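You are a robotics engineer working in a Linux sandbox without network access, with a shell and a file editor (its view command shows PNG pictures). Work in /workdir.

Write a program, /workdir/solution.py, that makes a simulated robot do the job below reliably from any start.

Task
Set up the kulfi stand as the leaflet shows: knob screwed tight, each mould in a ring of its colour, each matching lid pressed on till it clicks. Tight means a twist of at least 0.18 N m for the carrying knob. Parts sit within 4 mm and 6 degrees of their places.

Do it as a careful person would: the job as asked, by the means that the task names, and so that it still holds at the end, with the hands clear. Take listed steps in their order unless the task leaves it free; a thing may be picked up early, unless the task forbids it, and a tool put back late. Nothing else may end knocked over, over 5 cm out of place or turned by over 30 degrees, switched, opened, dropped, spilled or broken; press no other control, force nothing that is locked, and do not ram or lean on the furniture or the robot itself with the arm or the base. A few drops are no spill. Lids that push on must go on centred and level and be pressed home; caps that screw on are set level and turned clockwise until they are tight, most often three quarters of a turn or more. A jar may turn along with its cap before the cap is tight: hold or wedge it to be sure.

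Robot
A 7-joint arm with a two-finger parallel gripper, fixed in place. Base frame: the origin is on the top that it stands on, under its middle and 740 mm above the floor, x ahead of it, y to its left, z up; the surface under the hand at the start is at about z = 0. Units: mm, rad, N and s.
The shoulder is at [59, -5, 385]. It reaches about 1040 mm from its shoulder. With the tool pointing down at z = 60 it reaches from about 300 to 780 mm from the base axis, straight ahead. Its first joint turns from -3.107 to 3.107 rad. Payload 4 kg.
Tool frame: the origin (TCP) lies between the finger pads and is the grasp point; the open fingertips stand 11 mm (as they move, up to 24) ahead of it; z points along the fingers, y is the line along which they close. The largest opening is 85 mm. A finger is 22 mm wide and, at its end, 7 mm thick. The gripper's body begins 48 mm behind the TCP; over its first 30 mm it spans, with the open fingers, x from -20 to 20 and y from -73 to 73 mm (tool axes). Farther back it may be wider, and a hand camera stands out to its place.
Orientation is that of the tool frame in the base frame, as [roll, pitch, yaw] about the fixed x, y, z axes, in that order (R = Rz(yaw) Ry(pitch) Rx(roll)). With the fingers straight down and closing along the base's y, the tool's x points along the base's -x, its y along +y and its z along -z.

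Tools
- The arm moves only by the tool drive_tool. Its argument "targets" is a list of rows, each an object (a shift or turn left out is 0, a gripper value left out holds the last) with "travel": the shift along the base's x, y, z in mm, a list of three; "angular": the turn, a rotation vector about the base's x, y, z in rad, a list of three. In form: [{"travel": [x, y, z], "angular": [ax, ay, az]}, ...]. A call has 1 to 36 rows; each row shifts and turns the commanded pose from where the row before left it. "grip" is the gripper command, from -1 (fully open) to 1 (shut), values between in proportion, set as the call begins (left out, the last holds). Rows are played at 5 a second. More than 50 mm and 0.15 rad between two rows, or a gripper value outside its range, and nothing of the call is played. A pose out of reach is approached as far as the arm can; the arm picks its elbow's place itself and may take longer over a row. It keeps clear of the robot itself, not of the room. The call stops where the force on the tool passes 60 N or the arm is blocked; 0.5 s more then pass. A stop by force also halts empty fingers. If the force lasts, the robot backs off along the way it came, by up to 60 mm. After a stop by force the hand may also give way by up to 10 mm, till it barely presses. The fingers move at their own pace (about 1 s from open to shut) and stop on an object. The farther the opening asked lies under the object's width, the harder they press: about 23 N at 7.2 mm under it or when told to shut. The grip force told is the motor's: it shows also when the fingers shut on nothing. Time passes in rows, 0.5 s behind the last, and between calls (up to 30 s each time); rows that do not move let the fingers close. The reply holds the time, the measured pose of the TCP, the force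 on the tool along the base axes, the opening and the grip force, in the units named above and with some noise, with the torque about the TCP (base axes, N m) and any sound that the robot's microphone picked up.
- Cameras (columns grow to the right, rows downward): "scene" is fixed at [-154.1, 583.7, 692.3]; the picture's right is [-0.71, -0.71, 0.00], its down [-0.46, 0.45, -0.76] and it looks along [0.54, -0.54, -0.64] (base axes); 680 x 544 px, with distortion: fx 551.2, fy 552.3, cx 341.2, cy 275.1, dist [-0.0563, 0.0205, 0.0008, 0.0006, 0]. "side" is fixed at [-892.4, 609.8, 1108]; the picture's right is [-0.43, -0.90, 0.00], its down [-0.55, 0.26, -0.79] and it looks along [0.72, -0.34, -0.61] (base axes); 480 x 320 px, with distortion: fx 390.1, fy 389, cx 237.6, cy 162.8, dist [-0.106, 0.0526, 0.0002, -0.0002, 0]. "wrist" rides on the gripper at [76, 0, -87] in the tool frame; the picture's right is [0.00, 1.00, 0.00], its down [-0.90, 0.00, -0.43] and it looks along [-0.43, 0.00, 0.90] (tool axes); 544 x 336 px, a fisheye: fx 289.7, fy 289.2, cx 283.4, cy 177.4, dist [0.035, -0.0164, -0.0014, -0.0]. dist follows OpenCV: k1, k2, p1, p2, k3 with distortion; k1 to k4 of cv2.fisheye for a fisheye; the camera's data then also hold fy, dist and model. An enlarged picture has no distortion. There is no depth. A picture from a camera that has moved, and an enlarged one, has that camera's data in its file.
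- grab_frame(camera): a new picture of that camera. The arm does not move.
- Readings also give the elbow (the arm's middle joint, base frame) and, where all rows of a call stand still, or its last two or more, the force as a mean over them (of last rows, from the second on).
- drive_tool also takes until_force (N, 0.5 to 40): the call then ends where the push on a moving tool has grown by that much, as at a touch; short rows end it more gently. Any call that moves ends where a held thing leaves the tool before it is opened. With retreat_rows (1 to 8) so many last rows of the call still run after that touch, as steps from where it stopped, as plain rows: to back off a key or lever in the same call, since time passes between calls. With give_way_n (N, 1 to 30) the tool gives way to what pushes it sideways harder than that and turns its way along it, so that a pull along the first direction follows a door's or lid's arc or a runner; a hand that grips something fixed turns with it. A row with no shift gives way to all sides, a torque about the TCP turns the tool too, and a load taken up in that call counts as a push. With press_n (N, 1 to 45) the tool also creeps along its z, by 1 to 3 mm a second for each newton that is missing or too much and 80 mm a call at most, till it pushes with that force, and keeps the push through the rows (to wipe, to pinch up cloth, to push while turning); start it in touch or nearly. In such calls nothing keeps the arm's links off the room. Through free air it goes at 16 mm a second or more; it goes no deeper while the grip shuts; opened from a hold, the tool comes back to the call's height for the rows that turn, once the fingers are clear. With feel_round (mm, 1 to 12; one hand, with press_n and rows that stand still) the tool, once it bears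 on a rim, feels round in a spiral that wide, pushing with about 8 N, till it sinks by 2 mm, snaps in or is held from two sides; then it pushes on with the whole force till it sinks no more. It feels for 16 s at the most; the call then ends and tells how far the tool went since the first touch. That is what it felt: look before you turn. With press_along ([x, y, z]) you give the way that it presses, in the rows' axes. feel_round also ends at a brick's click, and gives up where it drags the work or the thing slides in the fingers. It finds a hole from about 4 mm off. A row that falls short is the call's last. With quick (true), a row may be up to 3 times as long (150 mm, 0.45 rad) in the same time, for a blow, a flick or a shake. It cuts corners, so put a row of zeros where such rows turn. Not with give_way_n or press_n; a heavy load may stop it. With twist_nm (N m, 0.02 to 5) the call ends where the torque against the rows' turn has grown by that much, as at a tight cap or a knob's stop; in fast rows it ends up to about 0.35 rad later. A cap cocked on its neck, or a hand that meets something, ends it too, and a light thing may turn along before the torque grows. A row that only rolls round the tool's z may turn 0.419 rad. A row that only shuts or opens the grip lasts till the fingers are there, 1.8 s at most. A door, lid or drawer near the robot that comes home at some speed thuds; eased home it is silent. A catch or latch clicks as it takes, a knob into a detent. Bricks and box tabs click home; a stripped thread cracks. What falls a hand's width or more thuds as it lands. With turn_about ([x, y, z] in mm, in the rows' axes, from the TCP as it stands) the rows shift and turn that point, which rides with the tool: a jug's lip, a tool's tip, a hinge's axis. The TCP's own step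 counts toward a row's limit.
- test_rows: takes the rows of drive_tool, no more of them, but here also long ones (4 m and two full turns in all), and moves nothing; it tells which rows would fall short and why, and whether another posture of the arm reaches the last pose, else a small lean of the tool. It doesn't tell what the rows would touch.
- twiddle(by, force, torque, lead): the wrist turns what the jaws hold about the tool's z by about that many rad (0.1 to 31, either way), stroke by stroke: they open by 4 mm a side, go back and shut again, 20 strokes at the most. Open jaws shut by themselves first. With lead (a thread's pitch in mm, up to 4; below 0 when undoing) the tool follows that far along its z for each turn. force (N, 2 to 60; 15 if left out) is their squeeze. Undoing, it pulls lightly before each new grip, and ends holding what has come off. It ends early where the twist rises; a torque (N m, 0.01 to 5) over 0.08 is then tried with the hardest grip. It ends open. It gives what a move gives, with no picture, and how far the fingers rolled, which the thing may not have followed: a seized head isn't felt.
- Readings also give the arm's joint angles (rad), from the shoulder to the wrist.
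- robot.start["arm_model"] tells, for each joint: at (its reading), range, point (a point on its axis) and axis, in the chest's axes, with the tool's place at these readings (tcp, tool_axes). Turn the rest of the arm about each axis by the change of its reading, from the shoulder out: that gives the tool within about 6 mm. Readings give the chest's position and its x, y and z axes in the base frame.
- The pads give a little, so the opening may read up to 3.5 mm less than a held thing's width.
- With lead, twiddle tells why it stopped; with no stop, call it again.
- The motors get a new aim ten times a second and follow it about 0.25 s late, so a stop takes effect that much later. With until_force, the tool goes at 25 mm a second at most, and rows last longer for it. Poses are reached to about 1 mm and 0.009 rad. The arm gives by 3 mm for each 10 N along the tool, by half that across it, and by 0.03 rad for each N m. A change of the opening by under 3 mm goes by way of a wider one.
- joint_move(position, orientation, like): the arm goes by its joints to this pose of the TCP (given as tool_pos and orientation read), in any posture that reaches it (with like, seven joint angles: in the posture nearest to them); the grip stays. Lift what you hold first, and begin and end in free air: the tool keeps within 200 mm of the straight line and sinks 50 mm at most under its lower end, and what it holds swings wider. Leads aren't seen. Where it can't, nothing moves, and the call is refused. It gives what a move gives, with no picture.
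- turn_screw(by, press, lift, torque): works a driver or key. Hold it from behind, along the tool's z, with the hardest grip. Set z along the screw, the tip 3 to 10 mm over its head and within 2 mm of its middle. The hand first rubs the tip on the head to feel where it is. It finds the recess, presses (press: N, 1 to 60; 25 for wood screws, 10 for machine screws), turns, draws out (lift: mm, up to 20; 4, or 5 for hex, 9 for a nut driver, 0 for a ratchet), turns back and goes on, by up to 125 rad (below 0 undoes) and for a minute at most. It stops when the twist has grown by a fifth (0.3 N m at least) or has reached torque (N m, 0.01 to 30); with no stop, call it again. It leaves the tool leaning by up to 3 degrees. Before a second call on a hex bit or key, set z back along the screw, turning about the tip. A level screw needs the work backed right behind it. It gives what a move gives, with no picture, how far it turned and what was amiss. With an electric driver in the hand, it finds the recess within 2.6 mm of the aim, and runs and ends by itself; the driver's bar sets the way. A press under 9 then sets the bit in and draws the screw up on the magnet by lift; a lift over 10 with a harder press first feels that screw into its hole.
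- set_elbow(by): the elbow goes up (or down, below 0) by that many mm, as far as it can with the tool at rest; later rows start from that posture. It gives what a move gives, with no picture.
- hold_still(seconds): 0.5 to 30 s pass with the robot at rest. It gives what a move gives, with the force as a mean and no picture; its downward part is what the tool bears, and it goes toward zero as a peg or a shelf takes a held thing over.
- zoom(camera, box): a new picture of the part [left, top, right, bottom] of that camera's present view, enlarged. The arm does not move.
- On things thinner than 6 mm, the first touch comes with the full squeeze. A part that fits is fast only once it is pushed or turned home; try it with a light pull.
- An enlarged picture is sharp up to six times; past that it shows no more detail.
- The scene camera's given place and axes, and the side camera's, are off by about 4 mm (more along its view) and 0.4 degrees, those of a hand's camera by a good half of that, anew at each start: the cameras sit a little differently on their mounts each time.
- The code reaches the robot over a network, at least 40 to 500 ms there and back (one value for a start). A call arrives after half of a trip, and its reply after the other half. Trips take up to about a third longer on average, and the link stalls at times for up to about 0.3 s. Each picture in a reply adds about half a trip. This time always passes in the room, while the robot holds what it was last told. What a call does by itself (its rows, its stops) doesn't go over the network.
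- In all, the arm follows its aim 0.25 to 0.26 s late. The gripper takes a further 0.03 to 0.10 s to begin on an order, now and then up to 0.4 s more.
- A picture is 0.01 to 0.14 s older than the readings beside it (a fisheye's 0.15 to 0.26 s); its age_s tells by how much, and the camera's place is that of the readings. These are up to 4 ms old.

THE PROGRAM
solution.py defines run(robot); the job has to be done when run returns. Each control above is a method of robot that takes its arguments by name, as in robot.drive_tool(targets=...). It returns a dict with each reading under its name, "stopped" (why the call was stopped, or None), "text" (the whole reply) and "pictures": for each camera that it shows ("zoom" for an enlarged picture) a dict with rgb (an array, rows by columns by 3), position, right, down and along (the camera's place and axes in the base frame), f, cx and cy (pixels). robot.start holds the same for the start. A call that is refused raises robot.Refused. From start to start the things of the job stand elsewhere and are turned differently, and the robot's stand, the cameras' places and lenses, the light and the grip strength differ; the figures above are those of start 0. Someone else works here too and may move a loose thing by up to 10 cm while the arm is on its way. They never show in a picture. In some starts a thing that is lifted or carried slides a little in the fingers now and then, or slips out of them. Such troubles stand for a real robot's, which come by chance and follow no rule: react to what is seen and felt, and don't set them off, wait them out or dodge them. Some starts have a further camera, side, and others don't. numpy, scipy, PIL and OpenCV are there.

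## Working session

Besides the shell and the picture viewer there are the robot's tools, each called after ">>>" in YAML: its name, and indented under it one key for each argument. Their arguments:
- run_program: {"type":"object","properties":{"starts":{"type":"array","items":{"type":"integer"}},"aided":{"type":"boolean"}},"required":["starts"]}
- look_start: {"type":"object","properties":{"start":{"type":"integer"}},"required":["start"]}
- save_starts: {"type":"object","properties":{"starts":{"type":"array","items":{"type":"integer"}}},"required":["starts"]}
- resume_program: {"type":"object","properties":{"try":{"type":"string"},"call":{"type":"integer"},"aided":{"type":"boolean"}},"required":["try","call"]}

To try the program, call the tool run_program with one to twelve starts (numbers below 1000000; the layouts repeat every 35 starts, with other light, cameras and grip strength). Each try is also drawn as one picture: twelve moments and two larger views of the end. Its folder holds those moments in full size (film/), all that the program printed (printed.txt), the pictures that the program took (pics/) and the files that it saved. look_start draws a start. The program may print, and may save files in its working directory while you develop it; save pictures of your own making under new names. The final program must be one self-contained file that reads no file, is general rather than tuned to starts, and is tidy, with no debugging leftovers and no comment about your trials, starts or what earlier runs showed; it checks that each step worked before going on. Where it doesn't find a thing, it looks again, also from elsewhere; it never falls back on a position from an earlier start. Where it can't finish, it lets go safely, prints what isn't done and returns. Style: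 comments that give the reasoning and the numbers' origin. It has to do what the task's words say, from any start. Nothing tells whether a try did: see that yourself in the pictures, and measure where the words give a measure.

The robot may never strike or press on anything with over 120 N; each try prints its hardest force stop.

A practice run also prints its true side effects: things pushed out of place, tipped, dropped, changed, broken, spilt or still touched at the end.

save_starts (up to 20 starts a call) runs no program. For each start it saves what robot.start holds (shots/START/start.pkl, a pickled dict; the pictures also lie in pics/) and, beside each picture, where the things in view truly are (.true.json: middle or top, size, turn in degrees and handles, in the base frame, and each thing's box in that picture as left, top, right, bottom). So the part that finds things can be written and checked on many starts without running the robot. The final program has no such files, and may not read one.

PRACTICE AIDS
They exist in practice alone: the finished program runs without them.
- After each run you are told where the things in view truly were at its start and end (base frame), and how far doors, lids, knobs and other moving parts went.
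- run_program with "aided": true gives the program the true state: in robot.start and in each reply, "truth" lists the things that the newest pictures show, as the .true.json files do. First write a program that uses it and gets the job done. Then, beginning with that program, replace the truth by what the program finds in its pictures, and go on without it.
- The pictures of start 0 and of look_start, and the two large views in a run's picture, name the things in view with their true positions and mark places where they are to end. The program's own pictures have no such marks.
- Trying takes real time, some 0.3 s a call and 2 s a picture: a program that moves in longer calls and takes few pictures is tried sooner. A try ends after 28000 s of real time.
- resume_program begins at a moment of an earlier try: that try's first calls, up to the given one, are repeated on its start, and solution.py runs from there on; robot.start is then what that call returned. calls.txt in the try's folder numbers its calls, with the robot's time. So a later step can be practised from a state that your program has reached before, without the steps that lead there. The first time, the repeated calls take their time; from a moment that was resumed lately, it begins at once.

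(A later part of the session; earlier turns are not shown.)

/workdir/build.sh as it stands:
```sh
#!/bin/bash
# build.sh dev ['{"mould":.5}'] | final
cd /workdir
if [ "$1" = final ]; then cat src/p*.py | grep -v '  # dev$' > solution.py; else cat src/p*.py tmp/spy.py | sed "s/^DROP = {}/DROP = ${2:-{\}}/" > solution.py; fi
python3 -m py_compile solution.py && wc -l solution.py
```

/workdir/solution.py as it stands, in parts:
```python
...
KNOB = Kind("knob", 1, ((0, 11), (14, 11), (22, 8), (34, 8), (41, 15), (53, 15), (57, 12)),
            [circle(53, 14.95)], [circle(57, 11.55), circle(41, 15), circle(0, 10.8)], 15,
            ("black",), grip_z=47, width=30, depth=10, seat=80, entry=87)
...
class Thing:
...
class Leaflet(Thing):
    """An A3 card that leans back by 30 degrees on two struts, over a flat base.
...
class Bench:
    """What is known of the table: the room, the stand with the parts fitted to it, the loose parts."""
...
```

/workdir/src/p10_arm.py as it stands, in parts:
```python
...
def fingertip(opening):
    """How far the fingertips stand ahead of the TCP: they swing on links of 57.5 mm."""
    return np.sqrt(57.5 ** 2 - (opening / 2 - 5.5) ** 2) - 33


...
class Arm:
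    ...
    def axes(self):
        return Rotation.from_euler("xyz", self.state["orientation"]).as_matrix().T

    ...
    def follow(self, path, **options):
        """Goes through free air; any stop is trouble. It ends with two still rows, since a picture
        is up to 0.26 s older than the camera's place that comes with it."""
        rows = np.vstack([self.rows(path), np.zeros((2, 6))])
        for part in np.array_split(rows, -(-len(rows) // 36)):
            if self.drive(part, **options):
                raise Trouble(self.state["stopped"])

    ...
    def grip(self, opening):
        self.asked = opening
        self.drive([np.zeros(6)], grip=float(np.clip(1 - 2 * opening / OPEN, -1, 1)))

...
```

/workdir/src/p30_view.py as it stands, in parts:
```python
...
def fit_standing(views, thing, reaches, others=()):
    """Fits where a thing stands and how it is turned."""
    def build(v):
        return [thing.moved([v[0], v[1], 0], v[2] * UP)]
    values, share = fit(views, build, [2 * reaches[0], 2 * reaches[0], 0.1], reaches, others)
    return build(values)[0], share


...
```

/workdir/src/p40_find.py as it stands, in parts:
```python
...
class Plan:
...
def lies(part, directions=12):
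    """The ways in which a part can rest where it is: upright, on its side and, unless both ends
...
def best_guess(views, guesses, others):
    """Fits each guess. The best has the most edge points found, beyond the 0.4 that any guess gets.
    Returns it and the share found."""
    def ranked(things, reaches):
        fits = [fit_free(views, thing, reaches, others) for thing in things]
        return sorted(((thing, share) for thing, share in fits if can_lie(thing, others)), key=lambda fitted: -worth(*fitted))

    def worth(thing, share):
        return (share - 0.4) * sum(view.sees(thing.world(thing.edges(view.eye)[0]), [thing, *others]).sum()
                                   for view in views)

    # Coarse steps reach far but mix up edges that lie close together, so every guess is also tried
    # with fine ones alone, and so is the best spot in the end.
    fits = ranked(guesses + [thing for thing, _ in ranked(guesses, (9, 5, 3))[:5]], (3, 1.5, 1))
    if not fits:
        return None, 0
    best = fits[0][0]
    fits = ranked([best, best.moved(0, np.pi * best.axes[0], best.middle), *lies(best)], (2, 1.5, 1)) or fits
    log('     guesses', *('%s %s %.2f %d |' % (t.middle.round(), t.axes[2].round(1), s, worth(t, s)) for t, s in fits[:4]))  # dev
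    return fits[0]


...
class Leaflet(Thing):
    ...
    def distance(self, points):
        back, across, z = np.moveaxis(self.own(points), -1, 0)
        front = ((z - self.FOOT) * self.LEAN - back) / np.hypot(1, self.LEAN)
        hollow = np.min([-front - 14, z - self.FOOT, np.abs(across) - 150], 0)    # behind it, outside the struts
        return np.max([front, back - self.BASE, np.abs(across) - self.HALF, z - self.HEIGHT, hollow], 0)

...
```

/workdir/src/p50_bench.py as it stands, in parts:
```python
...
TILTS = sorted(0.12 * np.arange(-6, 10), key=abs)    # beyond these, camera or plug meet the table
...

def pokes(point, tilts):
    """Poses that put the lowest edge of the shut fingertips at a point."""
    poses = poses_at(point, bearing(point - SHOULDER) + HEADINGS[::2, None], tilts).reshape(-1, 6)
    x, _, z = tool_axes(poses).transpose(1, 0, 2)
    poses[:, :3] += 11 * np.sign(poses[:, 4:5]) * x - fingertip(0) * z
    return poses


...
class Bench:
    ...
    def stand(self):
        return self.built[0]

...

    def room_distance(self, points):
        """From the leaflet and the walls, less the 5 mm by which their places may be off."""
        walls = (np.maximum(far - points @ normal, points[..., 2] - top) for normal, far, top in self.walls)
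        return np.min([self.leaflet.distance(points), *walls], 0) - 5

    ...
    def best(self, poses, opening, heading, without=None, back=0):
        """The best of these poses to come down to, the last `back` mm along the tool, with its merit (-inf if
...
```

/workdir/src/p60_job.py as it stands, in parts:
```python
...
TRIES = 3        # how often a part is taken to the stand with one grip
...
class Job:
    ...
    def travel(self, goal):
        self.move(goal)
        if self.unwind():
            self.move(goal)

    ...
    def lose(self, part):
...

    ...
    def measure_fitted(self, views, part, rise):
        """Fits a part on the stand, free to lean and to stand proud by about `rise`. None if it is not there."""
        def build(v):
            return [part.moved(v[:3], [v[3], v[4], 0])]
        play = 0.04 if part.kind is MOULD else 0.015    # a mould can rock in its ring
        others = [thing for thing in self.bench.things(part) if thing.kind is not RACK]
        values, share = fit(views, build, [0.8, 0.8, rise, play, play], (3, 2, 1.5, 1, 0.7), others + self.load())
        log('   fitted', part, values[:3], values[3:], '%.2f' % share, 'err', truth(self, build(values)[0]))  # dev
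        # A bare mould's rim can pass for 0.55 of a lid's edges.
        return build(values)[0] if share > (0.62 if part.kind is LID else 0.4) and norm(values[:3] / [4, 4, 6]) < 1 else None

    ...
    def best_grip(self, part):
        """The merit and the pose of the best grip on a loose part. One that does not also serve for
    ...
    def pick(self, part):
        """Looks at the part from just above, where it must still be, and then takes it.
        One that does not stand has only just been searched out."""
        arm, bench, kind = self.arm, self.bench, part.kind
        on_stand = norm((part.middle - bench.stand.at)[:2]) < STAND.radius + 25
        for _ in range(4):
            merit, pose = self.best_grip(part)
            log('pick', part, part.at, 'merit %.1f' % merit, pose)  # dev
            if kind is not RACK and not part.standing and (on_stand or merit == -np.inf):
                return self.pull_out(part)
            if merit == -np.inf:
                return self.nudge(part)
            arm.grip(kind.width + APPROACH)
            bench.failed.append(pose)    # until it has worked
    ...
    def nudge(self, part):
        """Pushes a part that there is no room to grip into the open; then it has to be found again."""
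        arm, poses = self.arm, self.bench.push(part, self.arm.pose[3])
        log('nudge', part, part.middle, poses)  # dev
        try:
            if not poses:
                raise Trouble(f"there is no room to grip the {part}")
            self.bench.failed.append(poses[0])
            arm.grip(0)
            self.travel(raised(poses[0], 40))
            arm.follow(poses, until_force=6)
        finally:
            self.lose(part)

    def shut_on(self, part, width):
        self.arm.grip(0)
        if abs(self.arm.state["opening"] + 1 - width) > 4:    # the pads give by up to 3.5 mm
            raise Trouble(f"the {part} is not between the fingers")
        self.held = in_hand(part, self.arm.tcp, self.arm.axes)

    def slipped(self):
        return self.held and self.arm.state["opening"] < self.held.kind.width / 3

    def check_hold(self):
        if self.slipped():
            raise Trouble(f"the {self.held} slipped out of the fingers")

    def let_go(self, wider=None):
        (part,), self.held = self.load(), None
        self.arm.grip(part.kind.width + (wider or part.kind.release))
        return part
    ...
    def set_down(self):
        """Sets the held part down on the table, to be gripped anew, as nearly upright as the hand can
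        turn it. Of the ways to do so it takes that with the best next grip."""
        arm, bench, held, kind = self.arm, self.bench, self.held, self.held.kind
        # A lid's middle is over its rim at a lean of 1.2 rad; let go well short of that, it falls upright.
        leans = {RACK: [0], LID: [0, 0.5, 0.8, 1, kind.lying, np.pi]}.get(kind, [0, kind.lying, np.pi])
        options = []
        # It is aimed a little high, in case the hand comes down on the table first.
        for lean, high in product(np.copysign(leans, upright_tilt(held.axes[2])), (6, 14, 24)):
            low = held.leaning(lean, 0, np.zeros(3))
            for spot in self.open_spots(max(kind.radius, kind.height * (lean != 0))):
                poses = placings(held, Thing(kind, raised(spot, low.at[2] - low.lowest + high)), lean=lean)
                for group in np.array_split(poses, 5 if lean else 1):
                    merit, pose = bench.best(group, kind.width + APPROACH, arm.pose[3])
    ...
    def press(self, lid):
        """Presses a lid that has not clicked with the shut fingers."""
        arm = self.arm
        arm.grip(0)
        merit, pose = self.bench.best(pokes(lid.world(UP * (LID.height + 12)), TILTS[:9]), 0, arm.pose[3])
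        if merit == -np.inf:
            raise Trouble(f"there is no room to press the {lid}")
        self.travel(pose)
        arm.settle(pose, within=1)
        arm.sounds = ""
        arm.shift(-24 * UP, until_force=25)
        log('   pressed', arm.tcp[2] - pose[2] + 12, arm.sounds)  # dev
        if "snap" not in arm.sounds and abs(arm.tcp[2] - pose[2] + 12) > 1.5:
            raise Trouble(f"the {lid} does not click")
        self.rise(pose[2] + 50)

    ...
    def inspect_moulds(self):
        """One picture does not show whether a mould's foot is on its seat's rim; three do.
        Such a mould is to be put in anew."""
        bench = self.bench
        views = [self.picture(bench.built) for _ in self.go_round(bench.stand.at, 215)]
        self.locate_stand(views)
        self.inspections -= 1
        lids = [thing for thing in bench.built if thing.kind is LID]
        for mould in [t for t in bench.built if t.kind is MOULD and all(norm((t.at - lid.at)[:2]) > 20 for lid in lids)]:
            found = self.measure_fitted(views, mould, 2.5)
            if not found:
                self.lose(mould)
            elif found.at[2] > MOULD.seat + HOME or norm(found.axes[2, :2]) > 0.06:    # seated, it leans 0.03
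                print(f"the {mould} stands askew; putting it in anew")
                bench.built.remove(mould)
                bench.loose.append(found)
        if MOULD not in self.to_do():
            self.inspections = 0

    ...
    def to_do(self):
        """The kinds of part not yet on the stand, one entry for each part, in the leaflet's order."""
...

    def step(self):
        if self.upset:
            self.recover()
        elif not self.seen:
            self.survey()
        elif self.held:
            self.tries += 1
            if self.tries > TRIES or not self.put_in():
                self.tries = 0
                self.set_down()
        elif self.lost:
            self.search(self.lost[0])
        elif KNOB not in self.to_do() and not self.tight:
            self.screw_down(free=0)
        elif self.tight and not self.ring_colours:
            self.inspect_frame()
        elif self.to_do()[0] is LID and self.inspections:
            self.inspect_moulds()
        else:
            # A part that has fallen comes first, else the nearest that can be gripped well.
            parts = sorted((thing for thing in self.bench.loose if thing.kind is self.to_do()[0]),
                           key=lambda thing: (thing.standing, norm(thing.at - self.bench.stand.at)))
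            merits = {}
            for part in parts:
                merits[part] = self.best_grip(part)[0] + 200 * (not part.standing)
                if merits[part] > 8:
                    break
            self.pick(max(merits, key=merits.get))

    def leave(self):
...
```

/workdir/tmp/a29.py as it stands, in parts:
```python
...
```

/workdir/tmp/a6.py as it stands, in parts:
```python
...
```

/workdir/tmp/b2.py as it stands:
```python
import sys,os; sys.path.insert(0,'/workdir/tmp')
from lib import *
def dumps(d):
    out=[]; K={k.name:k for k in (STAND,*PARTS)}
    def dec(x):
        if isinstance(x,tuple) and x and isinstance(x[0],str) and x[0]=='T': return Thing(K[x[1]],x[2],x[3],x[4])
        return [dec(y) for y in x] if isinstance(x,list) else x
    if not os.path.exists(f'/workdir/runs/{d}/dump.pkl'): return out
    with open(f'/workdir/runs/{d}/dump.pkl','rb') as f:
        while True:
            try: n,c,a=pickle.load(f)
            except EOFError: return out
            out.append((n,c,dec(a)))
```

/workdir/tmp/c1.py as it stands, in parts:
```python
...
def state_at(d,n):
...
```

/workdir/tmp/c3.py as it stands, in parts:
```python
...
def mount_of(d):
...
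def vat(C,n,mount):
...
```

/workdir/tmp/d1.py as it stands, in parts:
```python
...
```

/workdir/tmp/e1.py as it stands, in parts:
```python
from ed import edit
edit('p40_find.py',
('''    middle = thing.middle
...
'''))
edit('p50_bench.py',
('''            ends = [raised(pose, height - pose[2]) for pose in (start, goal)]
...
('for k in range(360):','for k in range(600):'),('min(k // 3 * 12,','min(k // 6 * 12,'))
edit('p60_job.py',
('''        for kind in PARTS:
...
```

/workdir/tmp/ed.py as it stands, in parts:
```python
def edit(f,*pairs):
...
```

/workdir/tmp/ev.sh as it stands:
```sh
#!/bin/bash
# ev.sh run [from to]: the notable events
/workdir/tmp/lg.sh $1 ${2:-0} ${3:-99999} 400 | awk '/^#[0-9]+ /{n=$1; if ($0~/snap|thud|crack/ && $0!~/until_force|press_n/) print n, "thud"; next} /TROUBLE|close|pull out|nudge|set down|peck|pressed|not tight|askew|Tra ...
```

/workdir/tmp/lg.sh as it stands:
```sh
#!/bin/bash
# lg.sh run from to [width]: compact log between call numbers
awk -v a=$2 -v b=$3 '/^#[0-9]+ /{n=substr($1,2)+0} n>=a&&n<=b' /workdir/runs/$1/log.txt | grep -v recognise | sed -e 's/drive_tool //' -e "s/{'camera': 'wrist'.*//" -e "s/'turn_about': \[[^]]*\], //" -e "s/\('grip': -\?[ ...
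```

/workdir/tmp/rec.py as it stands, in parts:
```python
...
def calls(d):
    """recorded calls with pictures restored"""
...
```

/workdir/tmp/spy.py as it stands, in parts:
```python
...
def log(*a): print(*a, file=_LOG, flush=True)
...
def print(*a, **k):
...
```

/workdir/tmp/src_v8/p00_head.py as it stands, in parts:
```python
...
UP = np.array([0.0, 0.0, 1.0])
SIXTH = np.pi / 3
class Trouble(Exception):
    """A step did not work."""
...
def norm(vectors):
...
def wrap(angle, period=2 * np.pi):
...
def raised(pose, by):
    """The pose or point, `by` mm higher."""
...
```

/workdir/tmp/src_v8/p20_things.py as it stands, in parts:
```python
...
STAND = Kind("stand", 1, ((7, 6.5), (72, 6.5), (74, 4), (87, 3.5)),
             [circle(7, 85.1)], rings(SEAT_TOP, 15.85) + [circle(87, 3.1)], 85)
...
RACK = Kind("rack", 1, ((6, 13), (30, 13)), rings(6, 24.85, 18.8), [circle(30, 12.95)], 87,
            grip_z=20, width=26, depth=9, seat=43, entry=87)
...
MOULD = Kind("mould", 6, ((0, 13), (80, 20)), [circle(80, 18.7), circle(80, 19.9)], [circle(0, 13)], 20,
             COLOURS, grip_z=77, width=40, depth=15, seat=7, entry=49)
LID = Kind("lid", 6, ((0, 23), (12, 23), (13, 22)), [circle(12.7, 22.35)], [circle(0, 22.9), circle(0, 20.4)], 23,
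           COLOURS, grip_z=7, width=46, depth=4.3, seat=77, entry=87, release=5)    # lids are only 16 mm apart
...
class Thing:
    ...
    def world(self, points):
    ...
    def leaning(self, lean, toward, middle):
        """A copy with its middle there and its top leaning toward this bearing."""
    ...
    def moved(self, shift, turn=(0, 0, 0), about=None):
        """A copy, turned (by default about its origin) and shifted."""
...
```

```bash
cd /workdir/tmp && cat c3.py | head -30; ./lg.sh 038_start42 0 9999 170 | grep -n -A8 "set down pink lid 1.0" | head -24
```

```text
import sys; sys.path.insert(0,'/workdir/tmp')
from a6 import *
from PIL import Image
def mount_of(d):
    m=re.search(r'calibrate \[(.*?)\] \[(.*?)\] (0\.[789]|1)',open(f'/workdir/runs/{d}/log.txt').read()); return np.r_[np.array(m[1].split(),float)[3:],np.array(m[2].split(),float)/1000]
def ta(st): return np.array(st['tool_pos']),Rotation.from_euler('xyz',st['orientation']).as_matrix().T
def vat(C,n,mount):
    st=next(C[k][2] for k in range(n,-1,-1) if 'tool_pos' in C[k][2]); p=pic(C[n][2]); v=View(p,mount,(*ta(st),st['opening'])); v.rgb=p['rgb']; return v
if __name__=='__main__':
  d='034_start45'; C=calls(d); M=mount_of(d); rack=[t for t in things(C[0][2]['truth']) if t.kind is RACK][0]
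  held=in_hand(rack,*ta(C[51][2])); ims=[]
  for n in (55,58):
    v=vat(C,n,M); t=[t for t in C[n][2]['truth'] if t['name']=='ring rack'][0]; th=carried(held,*v.hand[:2]); ax=v.hand[1]
    R=[]
    for tw in np.arange(0,2*np.pi,.3):
        g=Thing(RACK,np.zeros(3),rot(np.radians(t['yaw'])*UP).T).moved(0,np.radians(t['tilt'])*level(tw)); g=g.moved(t['centre']-g.middle)
        R.append(fit_free([v],g,(2,1.5,1,.7))[::-1])
    s,g=best_of(R); print(n,'%.2f'%s,'middle',g.middle-t['centre'],'pivot moved',(g.world(UP*20)-th.world(UP*20))@ax.T,'rot',Rotation.from_matrix(g.axes.T@th.axes).as_rotvec()@ax.T,'axis',g.axes[2]@ax.T,held.axes[2])
    t0=time.time(); f,s=fit_held(v,th); print('   fit_held %.2f'%s,'pivot moved',(f.world(UP*20)-th.world(UP*20))@ax.T,'rot',Rotation.from_matrix(f.axes.T@th.axes).as_rotvec()@ax.T,'%.0fs'%(time.time()-t0))
    if n==55: ims=[draw(v,[g]),draw(v,[f])]
  Image.fromarray(np.hstack(ims)).save('v.png')
684:set down pink lid 1.0 24 [ 449.88 -275.54   19.35] -38.57743567171015 [ 441.95 -290.62   46.81    1.09    1.41    0.  ]
685-#473 {n: 31, d: [-17.4, -75.4, 23.2]} t 1117.1 [440.1, -291.2, 66.8] F [-0.6, 0.0, 0.1] Mz 0.03 w 45.2  
686-#474 {until_force: 3, n: 1, d: [0.0, 0.0, -20.3]} t 1118.7 [440.3, -290.7, 46.7] F [0.6, 1.2, -0.2] Mz -0.01 w 45.2  
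687-#475 {grip: -0.50, n: 1, } t 1120.2 [440.2, -290.9, 46.8] F [-0.4, 0.0, 0.5] Mz 0.02 w 64.5  
688-#476 {n: 6, d: [0.0, 0.0, 98.2]} t 1122.2 [440.8, -289.4, 143.7] F [0.0, 0.0, -0.6] Mz 0.02 w 64.5  
689-#477 {grip: -1.0, n: 1, } t 1123.6 [440.7, -289.5, 143.6] F [-0.3, -0.2, -0.1] Mz -0.01 w 85.3  
690-#478 {n: 14, d: [7.5, 13.9, 116.4]} t 1127.3 [448.9, -276.8, 261.3] F [0.2, 0.6, 0.8] Mz -0.02 w 85.3  
691-#479 {n: 18, d: [-58.9, 42.0, 38.7]} t 1131.9 [389.7, -233.5, 301.3] F [-0.2, 0.3, 0.0] Mz 0.04 w 85.3  
692-#480 joint_move {position: [389.7, -233.5, 301.3], orientation: [-3.138, -0.45, -0.613], like: [-0.6185691427283526, 0.2, 0, 2.25, 0, 0.25, 0]} t 1142.2 [389.9, -233.1, 3
--
719:set down pink lid 1.0 24 [ 478.15 -246.33   19.35] -37.15579637670524 [ 461.07 -248.42   46.51    0.12    1.42    0.  ]
720-#500 {n: 21, d: [-44.4, -21.1, 22.6]} t 1218.0 [460.8, -248.6, 66.9] F [-0.1, -0.7, -0.5] Mz 0.0 w 45.5  
721-#501 {until_force: 3, n: 1, d: [0.0, 0.0, -19.7]} t 1219.7 [461.9, -248.6, 47.0] F [0.1, 0.0, -0.4] Mz 0.01 w 45.5  
722-#502 {grip: -0.50, n: 1, } t 1221.1 [461.9, -248.8, 47.1] F [-0.3, -0.6, 0.2] Mz 0.01 w 64.6  
723-#503 {n: 6, d: [0.0, 0.0, 97.9]} t 1223.1 [460.9, -249.6, 145.2] F [0.3, 0.5, -0.3] Mz -0.01 w 64.6  
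724-#504 {grip: -1.0, n: 1, } t 1224.5 [461.0, -249.5, 145.1] F [0.3, 0.1, -0.5] Mz 0.0 w 85.3  
725-#505 {n: 18, d: [18.0, 3.0, 114.9]} t 1229.1 [480.2, -244.2, 260.0] F [0.9, 1.7, 0.3] Mz 0.03 w 85.3  
726-#506 {n: 18, d: [-70.0, 40.7, 40.0]} t 1233.6 [409.6, -203.9, 300.2] F [0.5, 0.7, 0.4] Mz 0.01 w 85.3  
727-#507 joint_move {position: [409.6, -203.9, 300.2], orientation: [-3.141, -0.452, -0.518], like: [-0.5264452546902202, 0.2, 0, 2.25, 0, 0.25, 0]} t 1243.0 [409.4, -204.2, 
--
753:set down pink lid 1.0 24 [ 599.12 -167.81   19.35] -36.6892675197728 [ 586.63 -179.35   46.32    0.75    1.41    0.  ]
754-#526 {n: 21, d: [47.2, 40.2, 22.2]} t 1320.2 [587.4, -179.8, 66.5] F [0.8, 0.7, 0.4] Mz -0.01 w 45.8  
755-#527 set_elbow {by: 300} t 1324.9 [587.5, -179.9, 66.8] F [0.4, -0.5, 0.2] Mz -0.02 w 45.8  {out of reach, approached as far as the arm can: row 1}
756-#528 {until_force: 3, n: 1, d: [0.0, 0.0, -19.6]} t 1326.5 [587.4, -179.9, 46.4] F [-1.1, -0.4, -0.4] Mz -0.01 w 45.8  
```

```bash
cd /workdir/tmp && cat c1.py | head -40; cat d3.py | head -30; ./ev.sh 038_start42 | tail -32 | cut -c1-150
```

```text
# rebuilds the job as it was at a search, without loading pictures
import sys; sys.path.insert(0,'/workdir/tmp')
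from b2 import *
from a29 import job_of
def state_at(d,n):
    L=open(f'/workdir/runs/{d}/log.txt').read(); D={c:a for _,c,a in dumps(d)}; part,spot,others,places=D[n]
    m=re.search(r'^leaflet \[(.*?)\] (\S+)',L,re.M); leaf=Leaflet(Leaflet.KIND,np.array(m[1].split(),float),rot(np.radians(float(m[2]))*UP).T)
    st=others[0]; b=Bench(leaf,st); b.built=[t for t in others if norm((t.at-st.at)[:2])<75 and (t is st or t.at[2]>3)]; b.loose=[t for t in others if t not in b.built]
    m=re.search(r'^found \d+ \d+ (.*)',L,re.M); b.walls=[(level(np.radians(w[0])),w[1],w[2]) for w in eval(m[1])]
    m=re.search(r'calibrate \[(.*?)\] \[(.*?)\] (0\.[789]|1)',L); mount=np.r_[np.array(m[1].split(),float)[3:],np.array(m[2].split(),float)/1000]
    rc=['']*6; R=st.world(RINGS)
    for t in [t for t in b.built if t.kind is MOULD]+[p for p in places if p.kind is MOULD]:
        k=np.argmin(norm((R-t.at)[:,:2])); rc[k]=rc[(k+3)%6]=t.colour
    if rc.count('')==2: rc=[c or [x for x in COLOURS if x not in rc][0] for c in rc]
    homes=[t.at for t in things(calls(d)[0][2]['truth'])]
    return dict(bench=b,part=part,mount=mount,rc=rc,homes=homes)
if __name__=='__main__':
  for d,n in (('033_start31',346),('033_start20',277),('033_start12',191),('033_start12',352),('033_start7',182)):
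    s=state_at(d,n); b=s['bench']; print(d,n,str(s['part']),s['rc'],'stand',b.stand.at,[ (str(t),b.stand.own(t.at).round().tolist()) for t in b.built[3:]])
  print([c for _,c,a in dumps('033_start3')])
from d1 import *
for d,n in CASES:
    j,b,part=case(d,n); t0=time.time()
    merit,pose,width=best_of((*b.best(poses,width+8,0,back=25),width) for width,poses in pinches(part))
    print(d,n,part,'%.1f'%merit,pose,'w %.0f'%width,pose is not None and b.clearance(pose[None],hand_points(width+8)),'%.0fs'%(time.time()-t0))
#593 close [ 594.22 -162. 6. ] ([ 594.46, -162.47, 6.54]), [-0.01, 0. , 1. ]), 0.95, ([0.5, 0.5, -0.5], {centre: [594.0, -163.0, 7.0], tilt: 0, 
#669 ! the yellow lid is not to be seen in its place
#684 close [493.56 -69. 83. ] ([494.52, -69.82, 86.37]), [ 0.14, -0.09, 0.99]), 0.89, ([0.5, 0.2, -0.6], {centre: [494.0, -70.0, 87.0], tilt: 10, 
#684 pick yellow lid [493.58 -69. 79.97] merit -3. [498. -76. 102. 2. 0. 0. ]
#684 pull out yellow lid [494.52 -69. 86.37] [ 0. -0. 0.99] merit 7. [497. -71. 103. 0. -0. 0.15] 46.0
#690 set down yellow lid -0.0 6 [ 640. -188. 0. ] 27. [ 641. -188. 29. 0. -0. 0. ]
#707 close [ 642.45 -186. 6. ] ([ 641.97, -187.56, 6.69]), [-0.01, -0.01, 1. ]), 0.95, ([-0.0, 0.4, -0.3], {centre: [642.0, -188.0, 7.0], tilt: 0, 
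#742 ! INJECTED DROP of yellow lid at [485.4, -58.6, 165.3]
#757 close [500.3 6. 6. ] ([495.75, 5.93, 5.59]), [ 0. , -0.01, -1. ]), 0.86, ([-0.2, -0.1, -1.4], {centre: [496.0, 6.0, 7.0], tilt: 180, 
#757 pick yellow lid [495.74 5. 13.13] merit -136. [501. 11. 26. 0. -0. 0. ]
#764 set down yellow lid 1.5707963267948966 6 [ 497. -315. 23. ] -12. [ 488. -325. 38. 0. 1. 0. ]
#783 close [ 497.92 -304. 23. ] ([ 499.04, -305.99, 21.45]), [ 0.69, 0.72, -0.01]), 0.79, ([0.0, 0.0, -1.6], {centre: [499.0, -306.0, 23.0], tilt: 90,
#783 pick yellow lid [ 494.56 -310. 23.12] merit -15. [ 507. -297. 36. 0. -0. 0. ]
#790 set down yellow lid 0.0 6 [ 573. -195. 0. ] 0. [ 565. -204. 24. 0. 0. 0. ]
#809 close [ 573.08 -196. 6. ] ([ 573.16, -196.49, 6.57]), [-0.01, 0.01, 1. ]), 0.95, ([0.2, 0.5, -0.4], {centre: [573.0, -197.0, 7.0], tilt: 0, 
#827 ! the yellow lid is not to be seen in its place
#841 close [495.95 -68. 83. ] ([495.24, -67.72, 92. ]), [-0.23, -0.13, -0.96]), 0.45, ([0.2, 0.3, 3.1], {centre: [495.0, -68.0, 89.0], tilt: 21, 
#847 close [510.24 -50. 85. ] ([504.72, -50.33, 82.27]), [-0.61, -0.79, 0.04]), 0.40, ([9.7, 17.7, -6.7], {centre: [495.0, -68.0, 89.0], tilt: 21, 
#853 close [456.24 -62. 43. ] ([474.69, -70.16, 97.97]), [ 0.97, -0.22, -0.12]), 0.52, ([-20.3, -2.2, 9.0], {centre: [495.0, -68.0, 89.0], tilt: 21, 
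#853 ! the yellow lid is not near [496. -68.]
#868 close [507.54 -24. 43. ] ([508.07, -29.11, 43.73]), [ 0.88, 0.47, -0.09]), 0.29, ([13.1, 38.9, -45.3], {centre: [495.0, -68.0, 89.0], tilt: 21, 
#874 close [479.54 -88. 67. ] ([479.61, -91.98, 72.46]), [-0.79, -0. , -0.17]), 0.54, ([-15.4, -24.0, -16.5], {centre: [495.0, -68.0, 89.0], tilt: 21,
#874 ! the yellow lid is not near [ 358. -143.]
#889 close [478.64 -41. 43. ] ([481.39, -38.81, 41.71]), [0.04, 1. , 0.07]), 0.54, ([23.4, 22.2, -25.3], {centre: [458.0, -61.0, 67.0], tilt: 113, 
#895 close [532.64 -71. 121. ] ([518.94, -72.45, 121.78]), [ 0.12, -0.79, 0. ]), 0.29, ([23.9, -4.4, 32.8], {centre: [495.0, -68.0, 89.0], tilt: 21, 
#901 close [456.64 -41. 23. ] ([457.62, -41.77, 25.96]), [ 0.87, -0.49, -0.01]), 0.49, ([-0.4, 19.2, -41.0], {centre: [458.0, -61.0, 67.0], tilt: 113,
#901 ! the yellow lid is not near [ 733. -100.]
#909 ! the yellow lid is not near [322. 200.]
#923 close [ 446.82 -148. 115. ] ([ 447.44, -148.18, 109.25]), [1. , 0.01, 0.07]), 0.35, ([32.4, -2.2, 25.2], {centre: [415.0, -146.0, 84.0], tilt: 0,
#923 ! the yellow lid is not near [ 559. -462.]
#931 ! the yellow lid is not near [671. 297.]
#939 ! the yellow lid is not near [ 68. -330.]
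```

```bash
cd /workdir/tmp && grep -h "pressed" ../runs/03*/log.txt | head -20; python3 - <<'E'
from ed import edit
edit('p40_find.py',
("""    fits = ranked([best, best.moved(0, np.pi * best.axes[0], best.middle), *lies(best)], (2, 1.5, 1)) or fits
""","""    # A lid on its head looks much like one that stands 2 mm lower, so each way to rest is first held to the table.
    ways = [fit_standing(views, way, (5, 3, 1.5), others)[0]
            for way in lies(best.moved(-best.lowest * (best.lowest < 8) * UP))]
    fits = ranked([best, best.moved(0, np.pi * best.axes[0], best.middle), *ways], (2, 1.5, 1)) or fits
"""))
edit('p50_bench.py',
('''def pokes(point, tilts):
    """Poses that put the lowest edge of the shut fingertips at a point."""''','''def pokes(point, tilts, opening=0):
    """Poses that put the middle of the fingertips' lowest edges at a point."""'''),
("- fingertip(0) * z","- fingertip(opening) * z"))
edit('p60_job.py',
('''        """Presses a lid that has not clicked with the shut fingers."""
        arm = self.arm
        arm.grip(0)
        merit, pose = self.bench.best(pokes(lid.world(UP * (LID.height + 12)), TILTS[:9]), 0, arm.pose[3])
''','''        """Presses a lid that has not clicked. The fingertips bear on its rim, which is at the right
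        height only if the lid is home and the right way up."""
        arm, opening = self.arm, LID.width - 14
        arm.grip(opening)
        merit, pose = self.bench.best(pokes(lid.world(UP * (LID.height + 12)), TILTS[:9], opening), opening, arm.pose[3])
'''),
('''        # A lid's middle is over its rim at a lean of 1.2 rad; let go well short of that, it falls upright.
        leans = {RACK: [0], LID: [0, 0.5, 0.8, 1, kind.lying, np.pi]}''','''        # Let go at a small lean, a flat lid falls upright.
        leans = {RACK: [0], LID: [0, 0.5, kind.lying, np.pi]}'''),
('''            return [part.moved(v[:3], [v[3], v[4], 0])]
''','''            return [part.moved(v[:3], v[3:])]
'''),
("[0.8, 0.8, rise, play, play], (3,","[0.8, 0.8, rise, play, play, 0.03], (3,"),
('''            if norm((part.at - goal.at) / [3, 3, 7 if kind is LID else 3]) < 1 and part.axes[2, 2] > 0.997 \\
                    and (kind is not RACK or abs(wrap(part.turn - goal.turn, SIXTH)) < 0.07):
                return''','''            there = norm((part.at - goal.at) / [3, 3, 7 if kind is LID else 3]) < 1 and part.axes[2, 2] > 0.997
            in_line = kind is not RACK or abs(wrap(part.turn - goal.turn, SIXTH)) < 0.05
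            if there and in_line and self.measure_fitted(views, goal, 2.5):
                return'''),
('''        on_stand = norm((part.middle - bench.stand.at)[:2]) < STAND.radius + 25
''','''        on_stand = bench.on_stand(part)
'''),
('''        try:
            if not poses:
                raise Trouble(f"there is no room to grip the {part}")
            self.bench.failed.append(poses[0])
            arm.grip(0)
            self.travel(raised(poses[0], 40))
            arm.follow(poses, until_force=6)
        finally:
            self.lose(part)
''','''        try:
            if not poses:
                return self.make_room(part)
            self.bench.failed.append(poses[0])
            arm.grip(0)
            self.travel(raised(poses[0], 40))
            arm.follow(poses, until_force=6)
        finally:
            self.lose(part)

    def make_room(self, part):
        """Takes the nearest neighbour of a part that cannot even be pushed, only to set it down elsewhere."""
        bench = self.bench
        near = [thing for thing in bench.bare_moulds() + [t for t in bench.loose if t.standing and t is not part]
                if thing.distance(part.middle) < 70 and self.best_grip(thing)[0] > -np.inf]
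        if not near:
            raise Trouble(f"there is no room to grip the {part}")
        neighbour = min(near, key=lambda thing: thing.distance(part.middle))
        log('make room', neighbour, neighbour.at)  # dev
        if neighbour in bench.built:
            bench.built.remove(neighbour)
            bench.loose.append(neighbour)
        self.pick(neighbour)
        self.tries = TRIES
'''),
('''        lids = [thing for thing in bench.built if thing.kind is LID]
        for mould in [t for t in bench.built if t.kind is MOULD and all(norm((t.at - lid.at)[:2]) > 20 for lid in lids)]:
''','''        for mould in bench.bare_moulds():
'''),
('''            # A part that has fallen comes first, else the nearest that can be gripped well.
            parts = sorted((thing for thing in self.bench.loose if thing.kind is self.to_do()[0]),
                           key=lambda thing: (thing.standing, norm(thing.at - self.bench.stand.at)))
            merits = {}
            for part in parts:
                merits[part] = self.best_grip(part)[0] + 200 * (not part.standing)
                if merits[part] > 8:
                    break
            self.pick(max(merits, key=merits.get))
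''','''            self.pick(self.next_part())
'''),
('''    def step(self):
''','''    def next_part(self):
        """One that is caught on the stand comes first, then one of the next kind that has fallen,
        and else the nearest that can be gripped well."""
        bench, merits = self.bench, {}
        caught = [thing for thing in bench.loose if bench.on_stand(thing) and not thing.standing]
        parts = caught or [thing for thing in bench.loose if thing.kind is self.to_do()[0]]
        for part in sorted(parts, key=lambda thing: (thing.standing, norm(thing.middle - bench.stand.at))):
            merits[part] = self.best_grip(part)[0] if part.standing else np.inf
            if merits[part] > 8:
                break
        return max(merits, key=merits.get)

    def step(self):
'''))
edit('p50_bench.py',
('''    def room_distance(self, points):''','''    def on_stand(self, thing):
        return norm((thing.middle - self.stand.at)[:2]) < STAND.radius + 25

    def bare_moulds(self):
        lids = [thing.at for thing in self.built if thing.kind is LID]
        return [t for t in self.built if t.kind is MOULD and all(norm((t.at - lid)[:2]) > 20 for lid in lids)]

    def room_distance(self, points):'''))
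E
cd .. && ./build.sh dev && cd tmp && cat > d5.py <<'E'
from c3 import *
from b2 import dumps
d='038_start53'; C=calls(d); M=mount_of(d); V=[vat(C,n,M) for n in (457,459,461)]
part,spot,others,places=[a for _,c,a in dumps(d) if c<457][-1]
g=part.leaning(0,0,np.array([244.,25,6.5]))
t0=time.time(); f,s=best_guess(V,lies(g),others); print(f.middle,f.axes[2],s,time.time()-t0)
E
timeout 300 python3 d5.py
```

```text
   pressed 3.4636479149832695 
   pressed -1.0363520850167305 
2080 solution.py
[243.76  24.63   5.64] [ 0.01 -0.02 -1.  ] 0.906060606060606 3.0606250762939453
```

```bash
cd /workdir/tmp && cat > mkres.py <<'E'
# mkres.py RUN n : appends to the dev build the job's state at the search dump n; resume at the printed call
import sys
from c1 import *
d,n=sys.argv[1],int(sys.argv[2]); s=state_at(d,n); b=s['bench']; C=calls(d)
T=lambda t:f"Thing({t.kind.name.upper()},np.array({t.at.tolist()}),np.array({t.axes.tolist()}),{t.colour!r})"
pics={c:{k:(v.tolist() if isinstance(v,np.ndarray) else v) for k,v in p.items()} for c,p in C[0][2]['pictures'].items()}
src=f'''
_Job=Job
class Job(_Job):
    def __init__(s, robot):
        P={pics!r}
        for p in P.values():
            for k in ('position','right','down','along'): p[k]=np.array(p[k])
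        P['wrist']['rgb']=np.zeros((336,544,3),np.uint8)
        st=robot.hold_still(seconds=0.5); robot.start=dict(st,pictures=P)
        super().__init__(robot)
        b=s.bench=Bench(Leaflet(Leaflet.KIND,np.array({b.leaflet.at.tolist()}),np.array({b.leaflet.axes.tolist()})),None)
        b.built=[{",".join(map(T,b.built))}]; b.loose=[{",".join(map(T,b.loose))}]
        b.walls=[(np.array(n),d,np.inf if h>9000 else h) for n,d,h in {[(w[0].tolist(),w[1],w[2]) for w in b.walls]}]
        s.mount=np.array({s['mount'].tolist()}); s.homes=np.array({np.array(s['homes']).tolist()}); s.seen=[1]
        s.lost=[{T(s['part'])}]; s.tight=any(t.kind is KNOB for t in b.built); s.ring_colours={s['rc']!r} if s.tight and all({s['rc']!r}) else []
        s.inspections=0 if any(t.kind is LID for t in b.built) else 3
    def note(s,*a): pass
'''
open('/workdir/solution.py','a').write(src)
print('dumps',[c for _,c,a in dumps(d)]); print(str(s['part']),s['rc'],[str(t) for t in b.built],[str(t) for t in b.loose])
E
./ev.sh 038_start52 | grep -n -i "no room\|nudge" | head -5;  ./ev.sh 038_start42 | grep -n -i "no room\|nudge" | head -5; ./ev.sh 038_start55 | grep -n -i "no room\|nudge" | head -4; python3 -c "
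from c1 import *
for d in ('038_start52','038_start42','038_start55','038_start49'): print(d,[c for _,c,a in dumps(d)])"; head -3 ../runs/038_start52/calls.txt
```

```text
33:#604 nudge green lid [ 462.16 -172. 6. ] [[ 505.46, -174.34, 30.68, 1.72, 0. , 0. ]), [ 450.46, -174.34, 30.68, 1.72, 0. , 0. ])]
5:#57 nudge white spacer [631.79 -51. 12.16] None
6:#57 ! there is no room to grip the white spacer
10:#71 nudge white spacer [631.78 -51. 12.19] None
11:#71 ! there is no room to grip the white spacer
038_start52 [48, 74, 115, 155, 179, 206, 232, 384, 407, 512, 598, 615, 638, 664, 689, 713, 737, 763]
038_start42 [49, 69, 93, 117, 164, 308, 332, 433, 459, 486, 513, 538, 563, 587, 677, 701, 750, 777, 803, 835, 861, 882, 909, 917, 931, 939]
038_start55 [51, 65, 79, 93, 107, 121, 136, 150]
038_start49 [51, 70, 93, 117, 162, 187, 201, 215, 230, 244, 258, 272, 286, 300, 315]
1 2.9 s drive_tool
2 3.2 s grab_frame
3 5.7 s drive_tool
```

```bash
cd /workdir/tmp && ./ev.sh 038_start52 | sed -n 20,34p | cut -c1-160; echo; ./ev.sh 038_start42 400 600 | cut -c1-160 | head -12; echo; ./lg.sh 038_start55 38 52 150
```

```text
#376 ! INJECTED DROP of yellow mould at [552.5, -70.6, 199.8]
#390 close [502.08 -43. 67. ] ([501.93, -42.65, 66.66]), [-0.72, 0.69, 0.09]), 0.72, ([-0.1, -0.7, 0.7], {centre: [502.0, -42.0, 66.0], tilt: 85, 
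#390 pick yellow mould [530.59 -70. 63.05] merit -25. [472. -13. 76. 2. -0. 0. ]
#390 pull out yellow mould [501.93 -42. 66.66] [-0. 0. 0.09] merit 13. [475. -17. 86. 2. -0. -0. ] 39.125
#395 set down yellow mould 0.0 6 [337. 28. 0. ] -33. [332. 12. 83. 1. 1. 0. ]
#413 close [338.04 27. 40. ] ([336.87, 27.97, 40.84]), [-0., 0., 1.]), 0.84, ([0.9, -1.0, 0.8], {centre: [336.0, 29.0, 40.0], tilt: 0, 
#502 ! INJECTED DROP of green lid at [433.4, -80.5, 169.4]
#518 close [458.48 -94. 61. ] ([458.53, -94. , 67.59]), [ 0.34, -0.85, -0. ]), 0.75, ([0.5, -1.2, 0.6], {centre: [458.0, -93.0, 67.0], tilt: 114, 
#588 thud
#590 ! INJECTED DROP of green lid at [463.3, -151.9, 151.6]
#604 close [ 461.09 -173. 6. ] ([ 462.16, -172. , 5.99]), [ 0. , -0.02, -1. ]), 0.81, ([0.2, -0.4, -1.0], {centre: [462.0, -172.0, 7.0], tilt: 180, 
#604 pick green lid [ 462.13 -172. 13. ] merit -125. [ 460. -183. 26. -1. -0. 0. ]
#604 pull out green lid [ 462.16 -172. 6. ] [ 0. -0. -1. ] merit -inf [ 462. -172. 21. 1. 0. -0. ] 46.0
#604 nudge green lid [ 462.16 -172. 6. ] [[ 505.46, -174.34, 30.68, 1.72, 0. , 0. ]), [ 450.46, -174.34, 30.68, 1.72, 0. , 0. ])]
#621 close [ 420.13 -172. 6. ] ([ 420.04, -172.16, 5.95]), [-0.03, 0.05, -1. ]), 0.84, ([0.0, -1.2, -1.0], {centre: [420.0, -171.0, 7.0], tilt: 180, 

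#425 ! INJECTED DROP of pink lid at [452.6, -48.7, 172.4]
#439 close [458.98 -57. 79. ] ([455.83, -58.52, 68.08]), [ 0.48, -0.73, -0.48]), 0.75, ([0.8, 0.5, -0.9], {centre: [455.0, -59.0, 69.0], tilt: 119, 
#449 thud
#451 ! INJECTED DROP of pink lid at [445.7, -165.8, 165.4]
#465 close [ 462.12 -203. 6. ] ([ 460.91, -203.44, 5.33]), [-0.01, -0. , -1. ]), 0.90, ([-0.1, 0.6, -1.7], {centre: [461.0, -204.0, 7.0], tilt: 180, 
#465 pick pink lid [ 460.95 -203. 13.17] merit -126. [ 460. -214. 26. -1. -0. 0. ]
#472 set down pink lid 1.0 24 [ 449. -275. 19.35] -38. [ 441. -290. 46. 1. 1. 0. ]
#492 close [ 496.2 -231. 6.5] ([ 494.04, -229.76, 5.23]), [ 0. , -0.01, -1. ]), 0.88, ([0.0, 0.2, -1.8], {centre: [494.0, -230.0, 7.0], tilt: 180, 
#492 pick pink lid [ 494.04 -229. 13.26] merit -125. [ 505. -227. 26. 0. -0. 0. ]
#499 set down pink lid 1.0 24 [ 478. -246. 19.35] -37. [ 461. -248. 46. 0. 1. 0. ]
#519 close [ 530.98 -228. 6. ] ([ 529.93, -228.19, 5.26]), [ 0.02, -0.02, -1. ]), 0.88, ([-0.1, -0.2, -1.7], {centre: [530.0, -228.0, 7.0], tilt: 180, 
#519 pick pink lid [ 529.78 -228. 13.64] merit -125. [ 538. -220. 26. 0. -0. 0. ]

#38 {n: 3, d: [0.0, 0.0, 18.0]} t 71.7 [749.1, -175.6, 60.0] F [-0.1, -0.1, -0.4] Mz -0.02 w 23.3  
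place white spacer [492.38 -85.84   7.  ] merit 18.4 [493.25 -84.08  48.1   -2.03   0.     0.  ]
#39 {n: 6, d: [-164.5, 58.8, 71.5]} t 74.6 [583.4, -115.7, 131.1] F [0.6, 0.9, 0.0] Mz -0.03 w 23.3  
#40 {n: 9, d: [0, 0, 0]} t 77.9 [584.6, -115.9, 130.2] F [0.5, -0.2, 0.4] Mz 0.01 w 23.3  
#41 {grip: 0.12, n: 1, d: [0, 0, 0]} t 79.2 [584.2, -115.8, 130.1] F [-0.7, -0.2, 0.3] Mz -0.01 w 37.3  
#42 {n: 5, d: [0, 0, 0]} t 80.9 [584.2, -115.7, 130.1] F [0.2, 0.5, -0.1] Mz 0.0 w 37.3  
#43 {grip: 1.0, n: 1, d: [0, 0, 0]} t 82.4 [584.2, -115.8, 130.1] F [0.6, -0.2, -0.1] Mz 0.01 w 0.0  
TROUBLE INJECTED DROP of white spacer at [584.2, -115.8, 130.1]
#44 {until_force: 10, n: 2, d: [0.0, 0.0, 49.9]} t 85.1 [584.1, -117.7, 180.1] F [0.2, 0.4, -0.1] Mz -0.02 w 0.0  
#45 {grip: -1.0, n: 1, } t 87.2 [583.3, -117.4, 179.9] F [0.4, 0.4, 0.0] Mz 0.02 w 85.1  
#46 {n: 5, d: [0.7, -0.9, 80.1]} t 89.0 [584.9, -117.4, 261.4] F [0.5, 0.3, -0.4] Mz -0.01 w 85.1  
#47 grab_frame 
#48 {n: 18, d: [-0.9, -0.9, -41.4]} t 93.8 [584.3, -118.2, 220.5] F [0.2, 0.4, -0.2] Mz 0.02 w 85.1  
#49 grab_frame 
#50 {n: 18, d: [-0.3, -0.1, 19.5]} t 98.5 [583.0, -117.7, 238.8] F [-0.1, 0.4, -0.1] Mz -0.04 w 85.1  
#51 grab_frame 
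   stand [492.42 -84.49   0.  ] -15.4 0.61 truth [0.4, 1.5, -0.5, -0.4]
     stained [632. -52.  12.] 1.19 | [ 558. -102.   13.] 1.01 | [ 508. -144.   25.] 0.97 | [558. -70.  13.] 0.91 | [378. 140.  12.] 0.85 | [510. -90. 
search white spacer [ 583.95 -118.3   138.96]
#52 {n: 6, d: [49.0, 65.4, -52.8]} t 105.5 [632.1, -51.7, 187.3] F [0.0, 0.8, -0.3] Mz -0.01 w 85.1  
```

```bash
cd /workdir && ./build.sh dev && cd tmp && python3 mkres.py 038_start52 512 && python3 -m py_compile ../solution.py; sed -n 510,513p ../runs/038_start52/calls.txt
```

```text
2080 solution.py
dumps [48, 74, 115, 155, 179, 206, 232, 384, 407, 512, 598, 615, 638, 664, 689, 713, 737, 763]
green lid ['green', 'yellow', 'pink', 'green', 'yellow', 'pink'] ['stand', 'white spacer', 'rack', 'black knob', 'green mould', 'pink mould', 'yellow mould', 'pink mould', 'green mould', 'yellow mould'] ['pink lid', 'pink lid', 'yellow lid', 'yellow lid', 'green lid']
510 1270.2 s grab_frame
511 1275.0 s drive_tool
512 1275.3 s grab_frame
513 1283.2 s drive_tool
```

>>> resume_program:
  try: "038_start52"
  call: 512
  aided: true

```text
start 52: the program ran to its end; ended at 3067 s after 550 calls; force stops 0; side effects: none; picture: runs/039_start52/film.png
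truly, at the start (base frame, mm): kulfi stand middle [490.0, -62.0, 44.0], turned -47.0 degrees; spacer tube middle [748.0, -155.0, 18.0], turned -97.0 degrees; ring rack middle [253.0, 84.0, 15.0], turned -5.0 degrees; kulfi mould middle [778.0, -19.0, 40.0], turned -159.0 degrees; kulfi mould middle [571.0, -232.0, 40.0], turned 55.0 degrees; kulfi mould middle [549.0, 132.0, 40.0], turned -112.0 degrees; kulfi mould middle [611.0, -130.0, 40.0], turned -165.0 degrees; kulfi mould middle [847.0, -53.0, 40.0], turned 107.0 degrees; kulfi mould middle [655.0, -31.0, 40.0], turned -138.0 degrees; carrying knob middle [716.0, -56.0, 29.0], turned 48.0 degrees; mould lid middle [354.0, -167.0, 7.0], turned -47.0 degrees; mould lid middle [426.0, -237.0, 7.0], turned -102.0 degrees; mould lid middle [850.0, -157.0, 7.0], turned -132.0 degrees; mould lid middle [587.0, -408.0, 7.0], turned -73.0 degrees; mould lid middle [517.0, -328.0, 7.0], turned -83.0 degrees; mould lid middle [676.0, -234.0, 7.0], turned 132.0 degrees
truly, at the end (base frame, mm): kulfi stand middle [506.0, -70.0, 44.0], turned -35.0 degrees; spacer tube middle [506.0, -70.0, 25.0], turned 122.0 degrees; ring rack middle [506.0, -70.0, 58.0], turned 27.0 degrees; kulfi mould middle [562.0, -43.0, 47.0], turned -143.0 degrees; kulfi mould middle [510.0, -8.0, 47.0], turned -168.0 degrees; kulfi mould middle [543.0, 98.0, 40.0], turned 142.0 degrees; kulfi mould middle [525.0, -258.0, 40.0], turned 144.0 degrees; kulfi mould middle [660.0, -82.0, 40.0], turned -176.0 degrees; kulfi mould middle [558.0, -105.0, 47.0], turned -75.0 degrees; carrying knob middle [506.0, -70.0, 101.0], turned 3.0 degrees; mould lid middle [420.0, -56.0, 13.0], turned -155.0 degrees; mould lid middle [426.0, -237.0, 7.0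], turned -102.0 degrees; mould lid middle [850.0, -157.0, 7.0], turned -132.0 degrees; mould lid middle [587.0, -408.0, 7.0], turned -73.0 degrees; mould lid middle [517.0, -328.0, 7.0], turned -83.0 degrees; mould lid middle [676.0, -234.0, 7.0], turned 132.0 degrees
stopped in row 4: the force on the tool changed by as much as was asked; the commanded pose now lies on the row's line, as far along as the tool got #97
stopped in row 6: the force on the tool changed by as much as was asked; the commanded pose now lies on the row's line, as far along as the tool got #272
there is no room to grip the green lid #391
there is no room to grip the green lid #406
not done: mould, mould, mould, lid, lid, lid, lid, lid, lid #550
```

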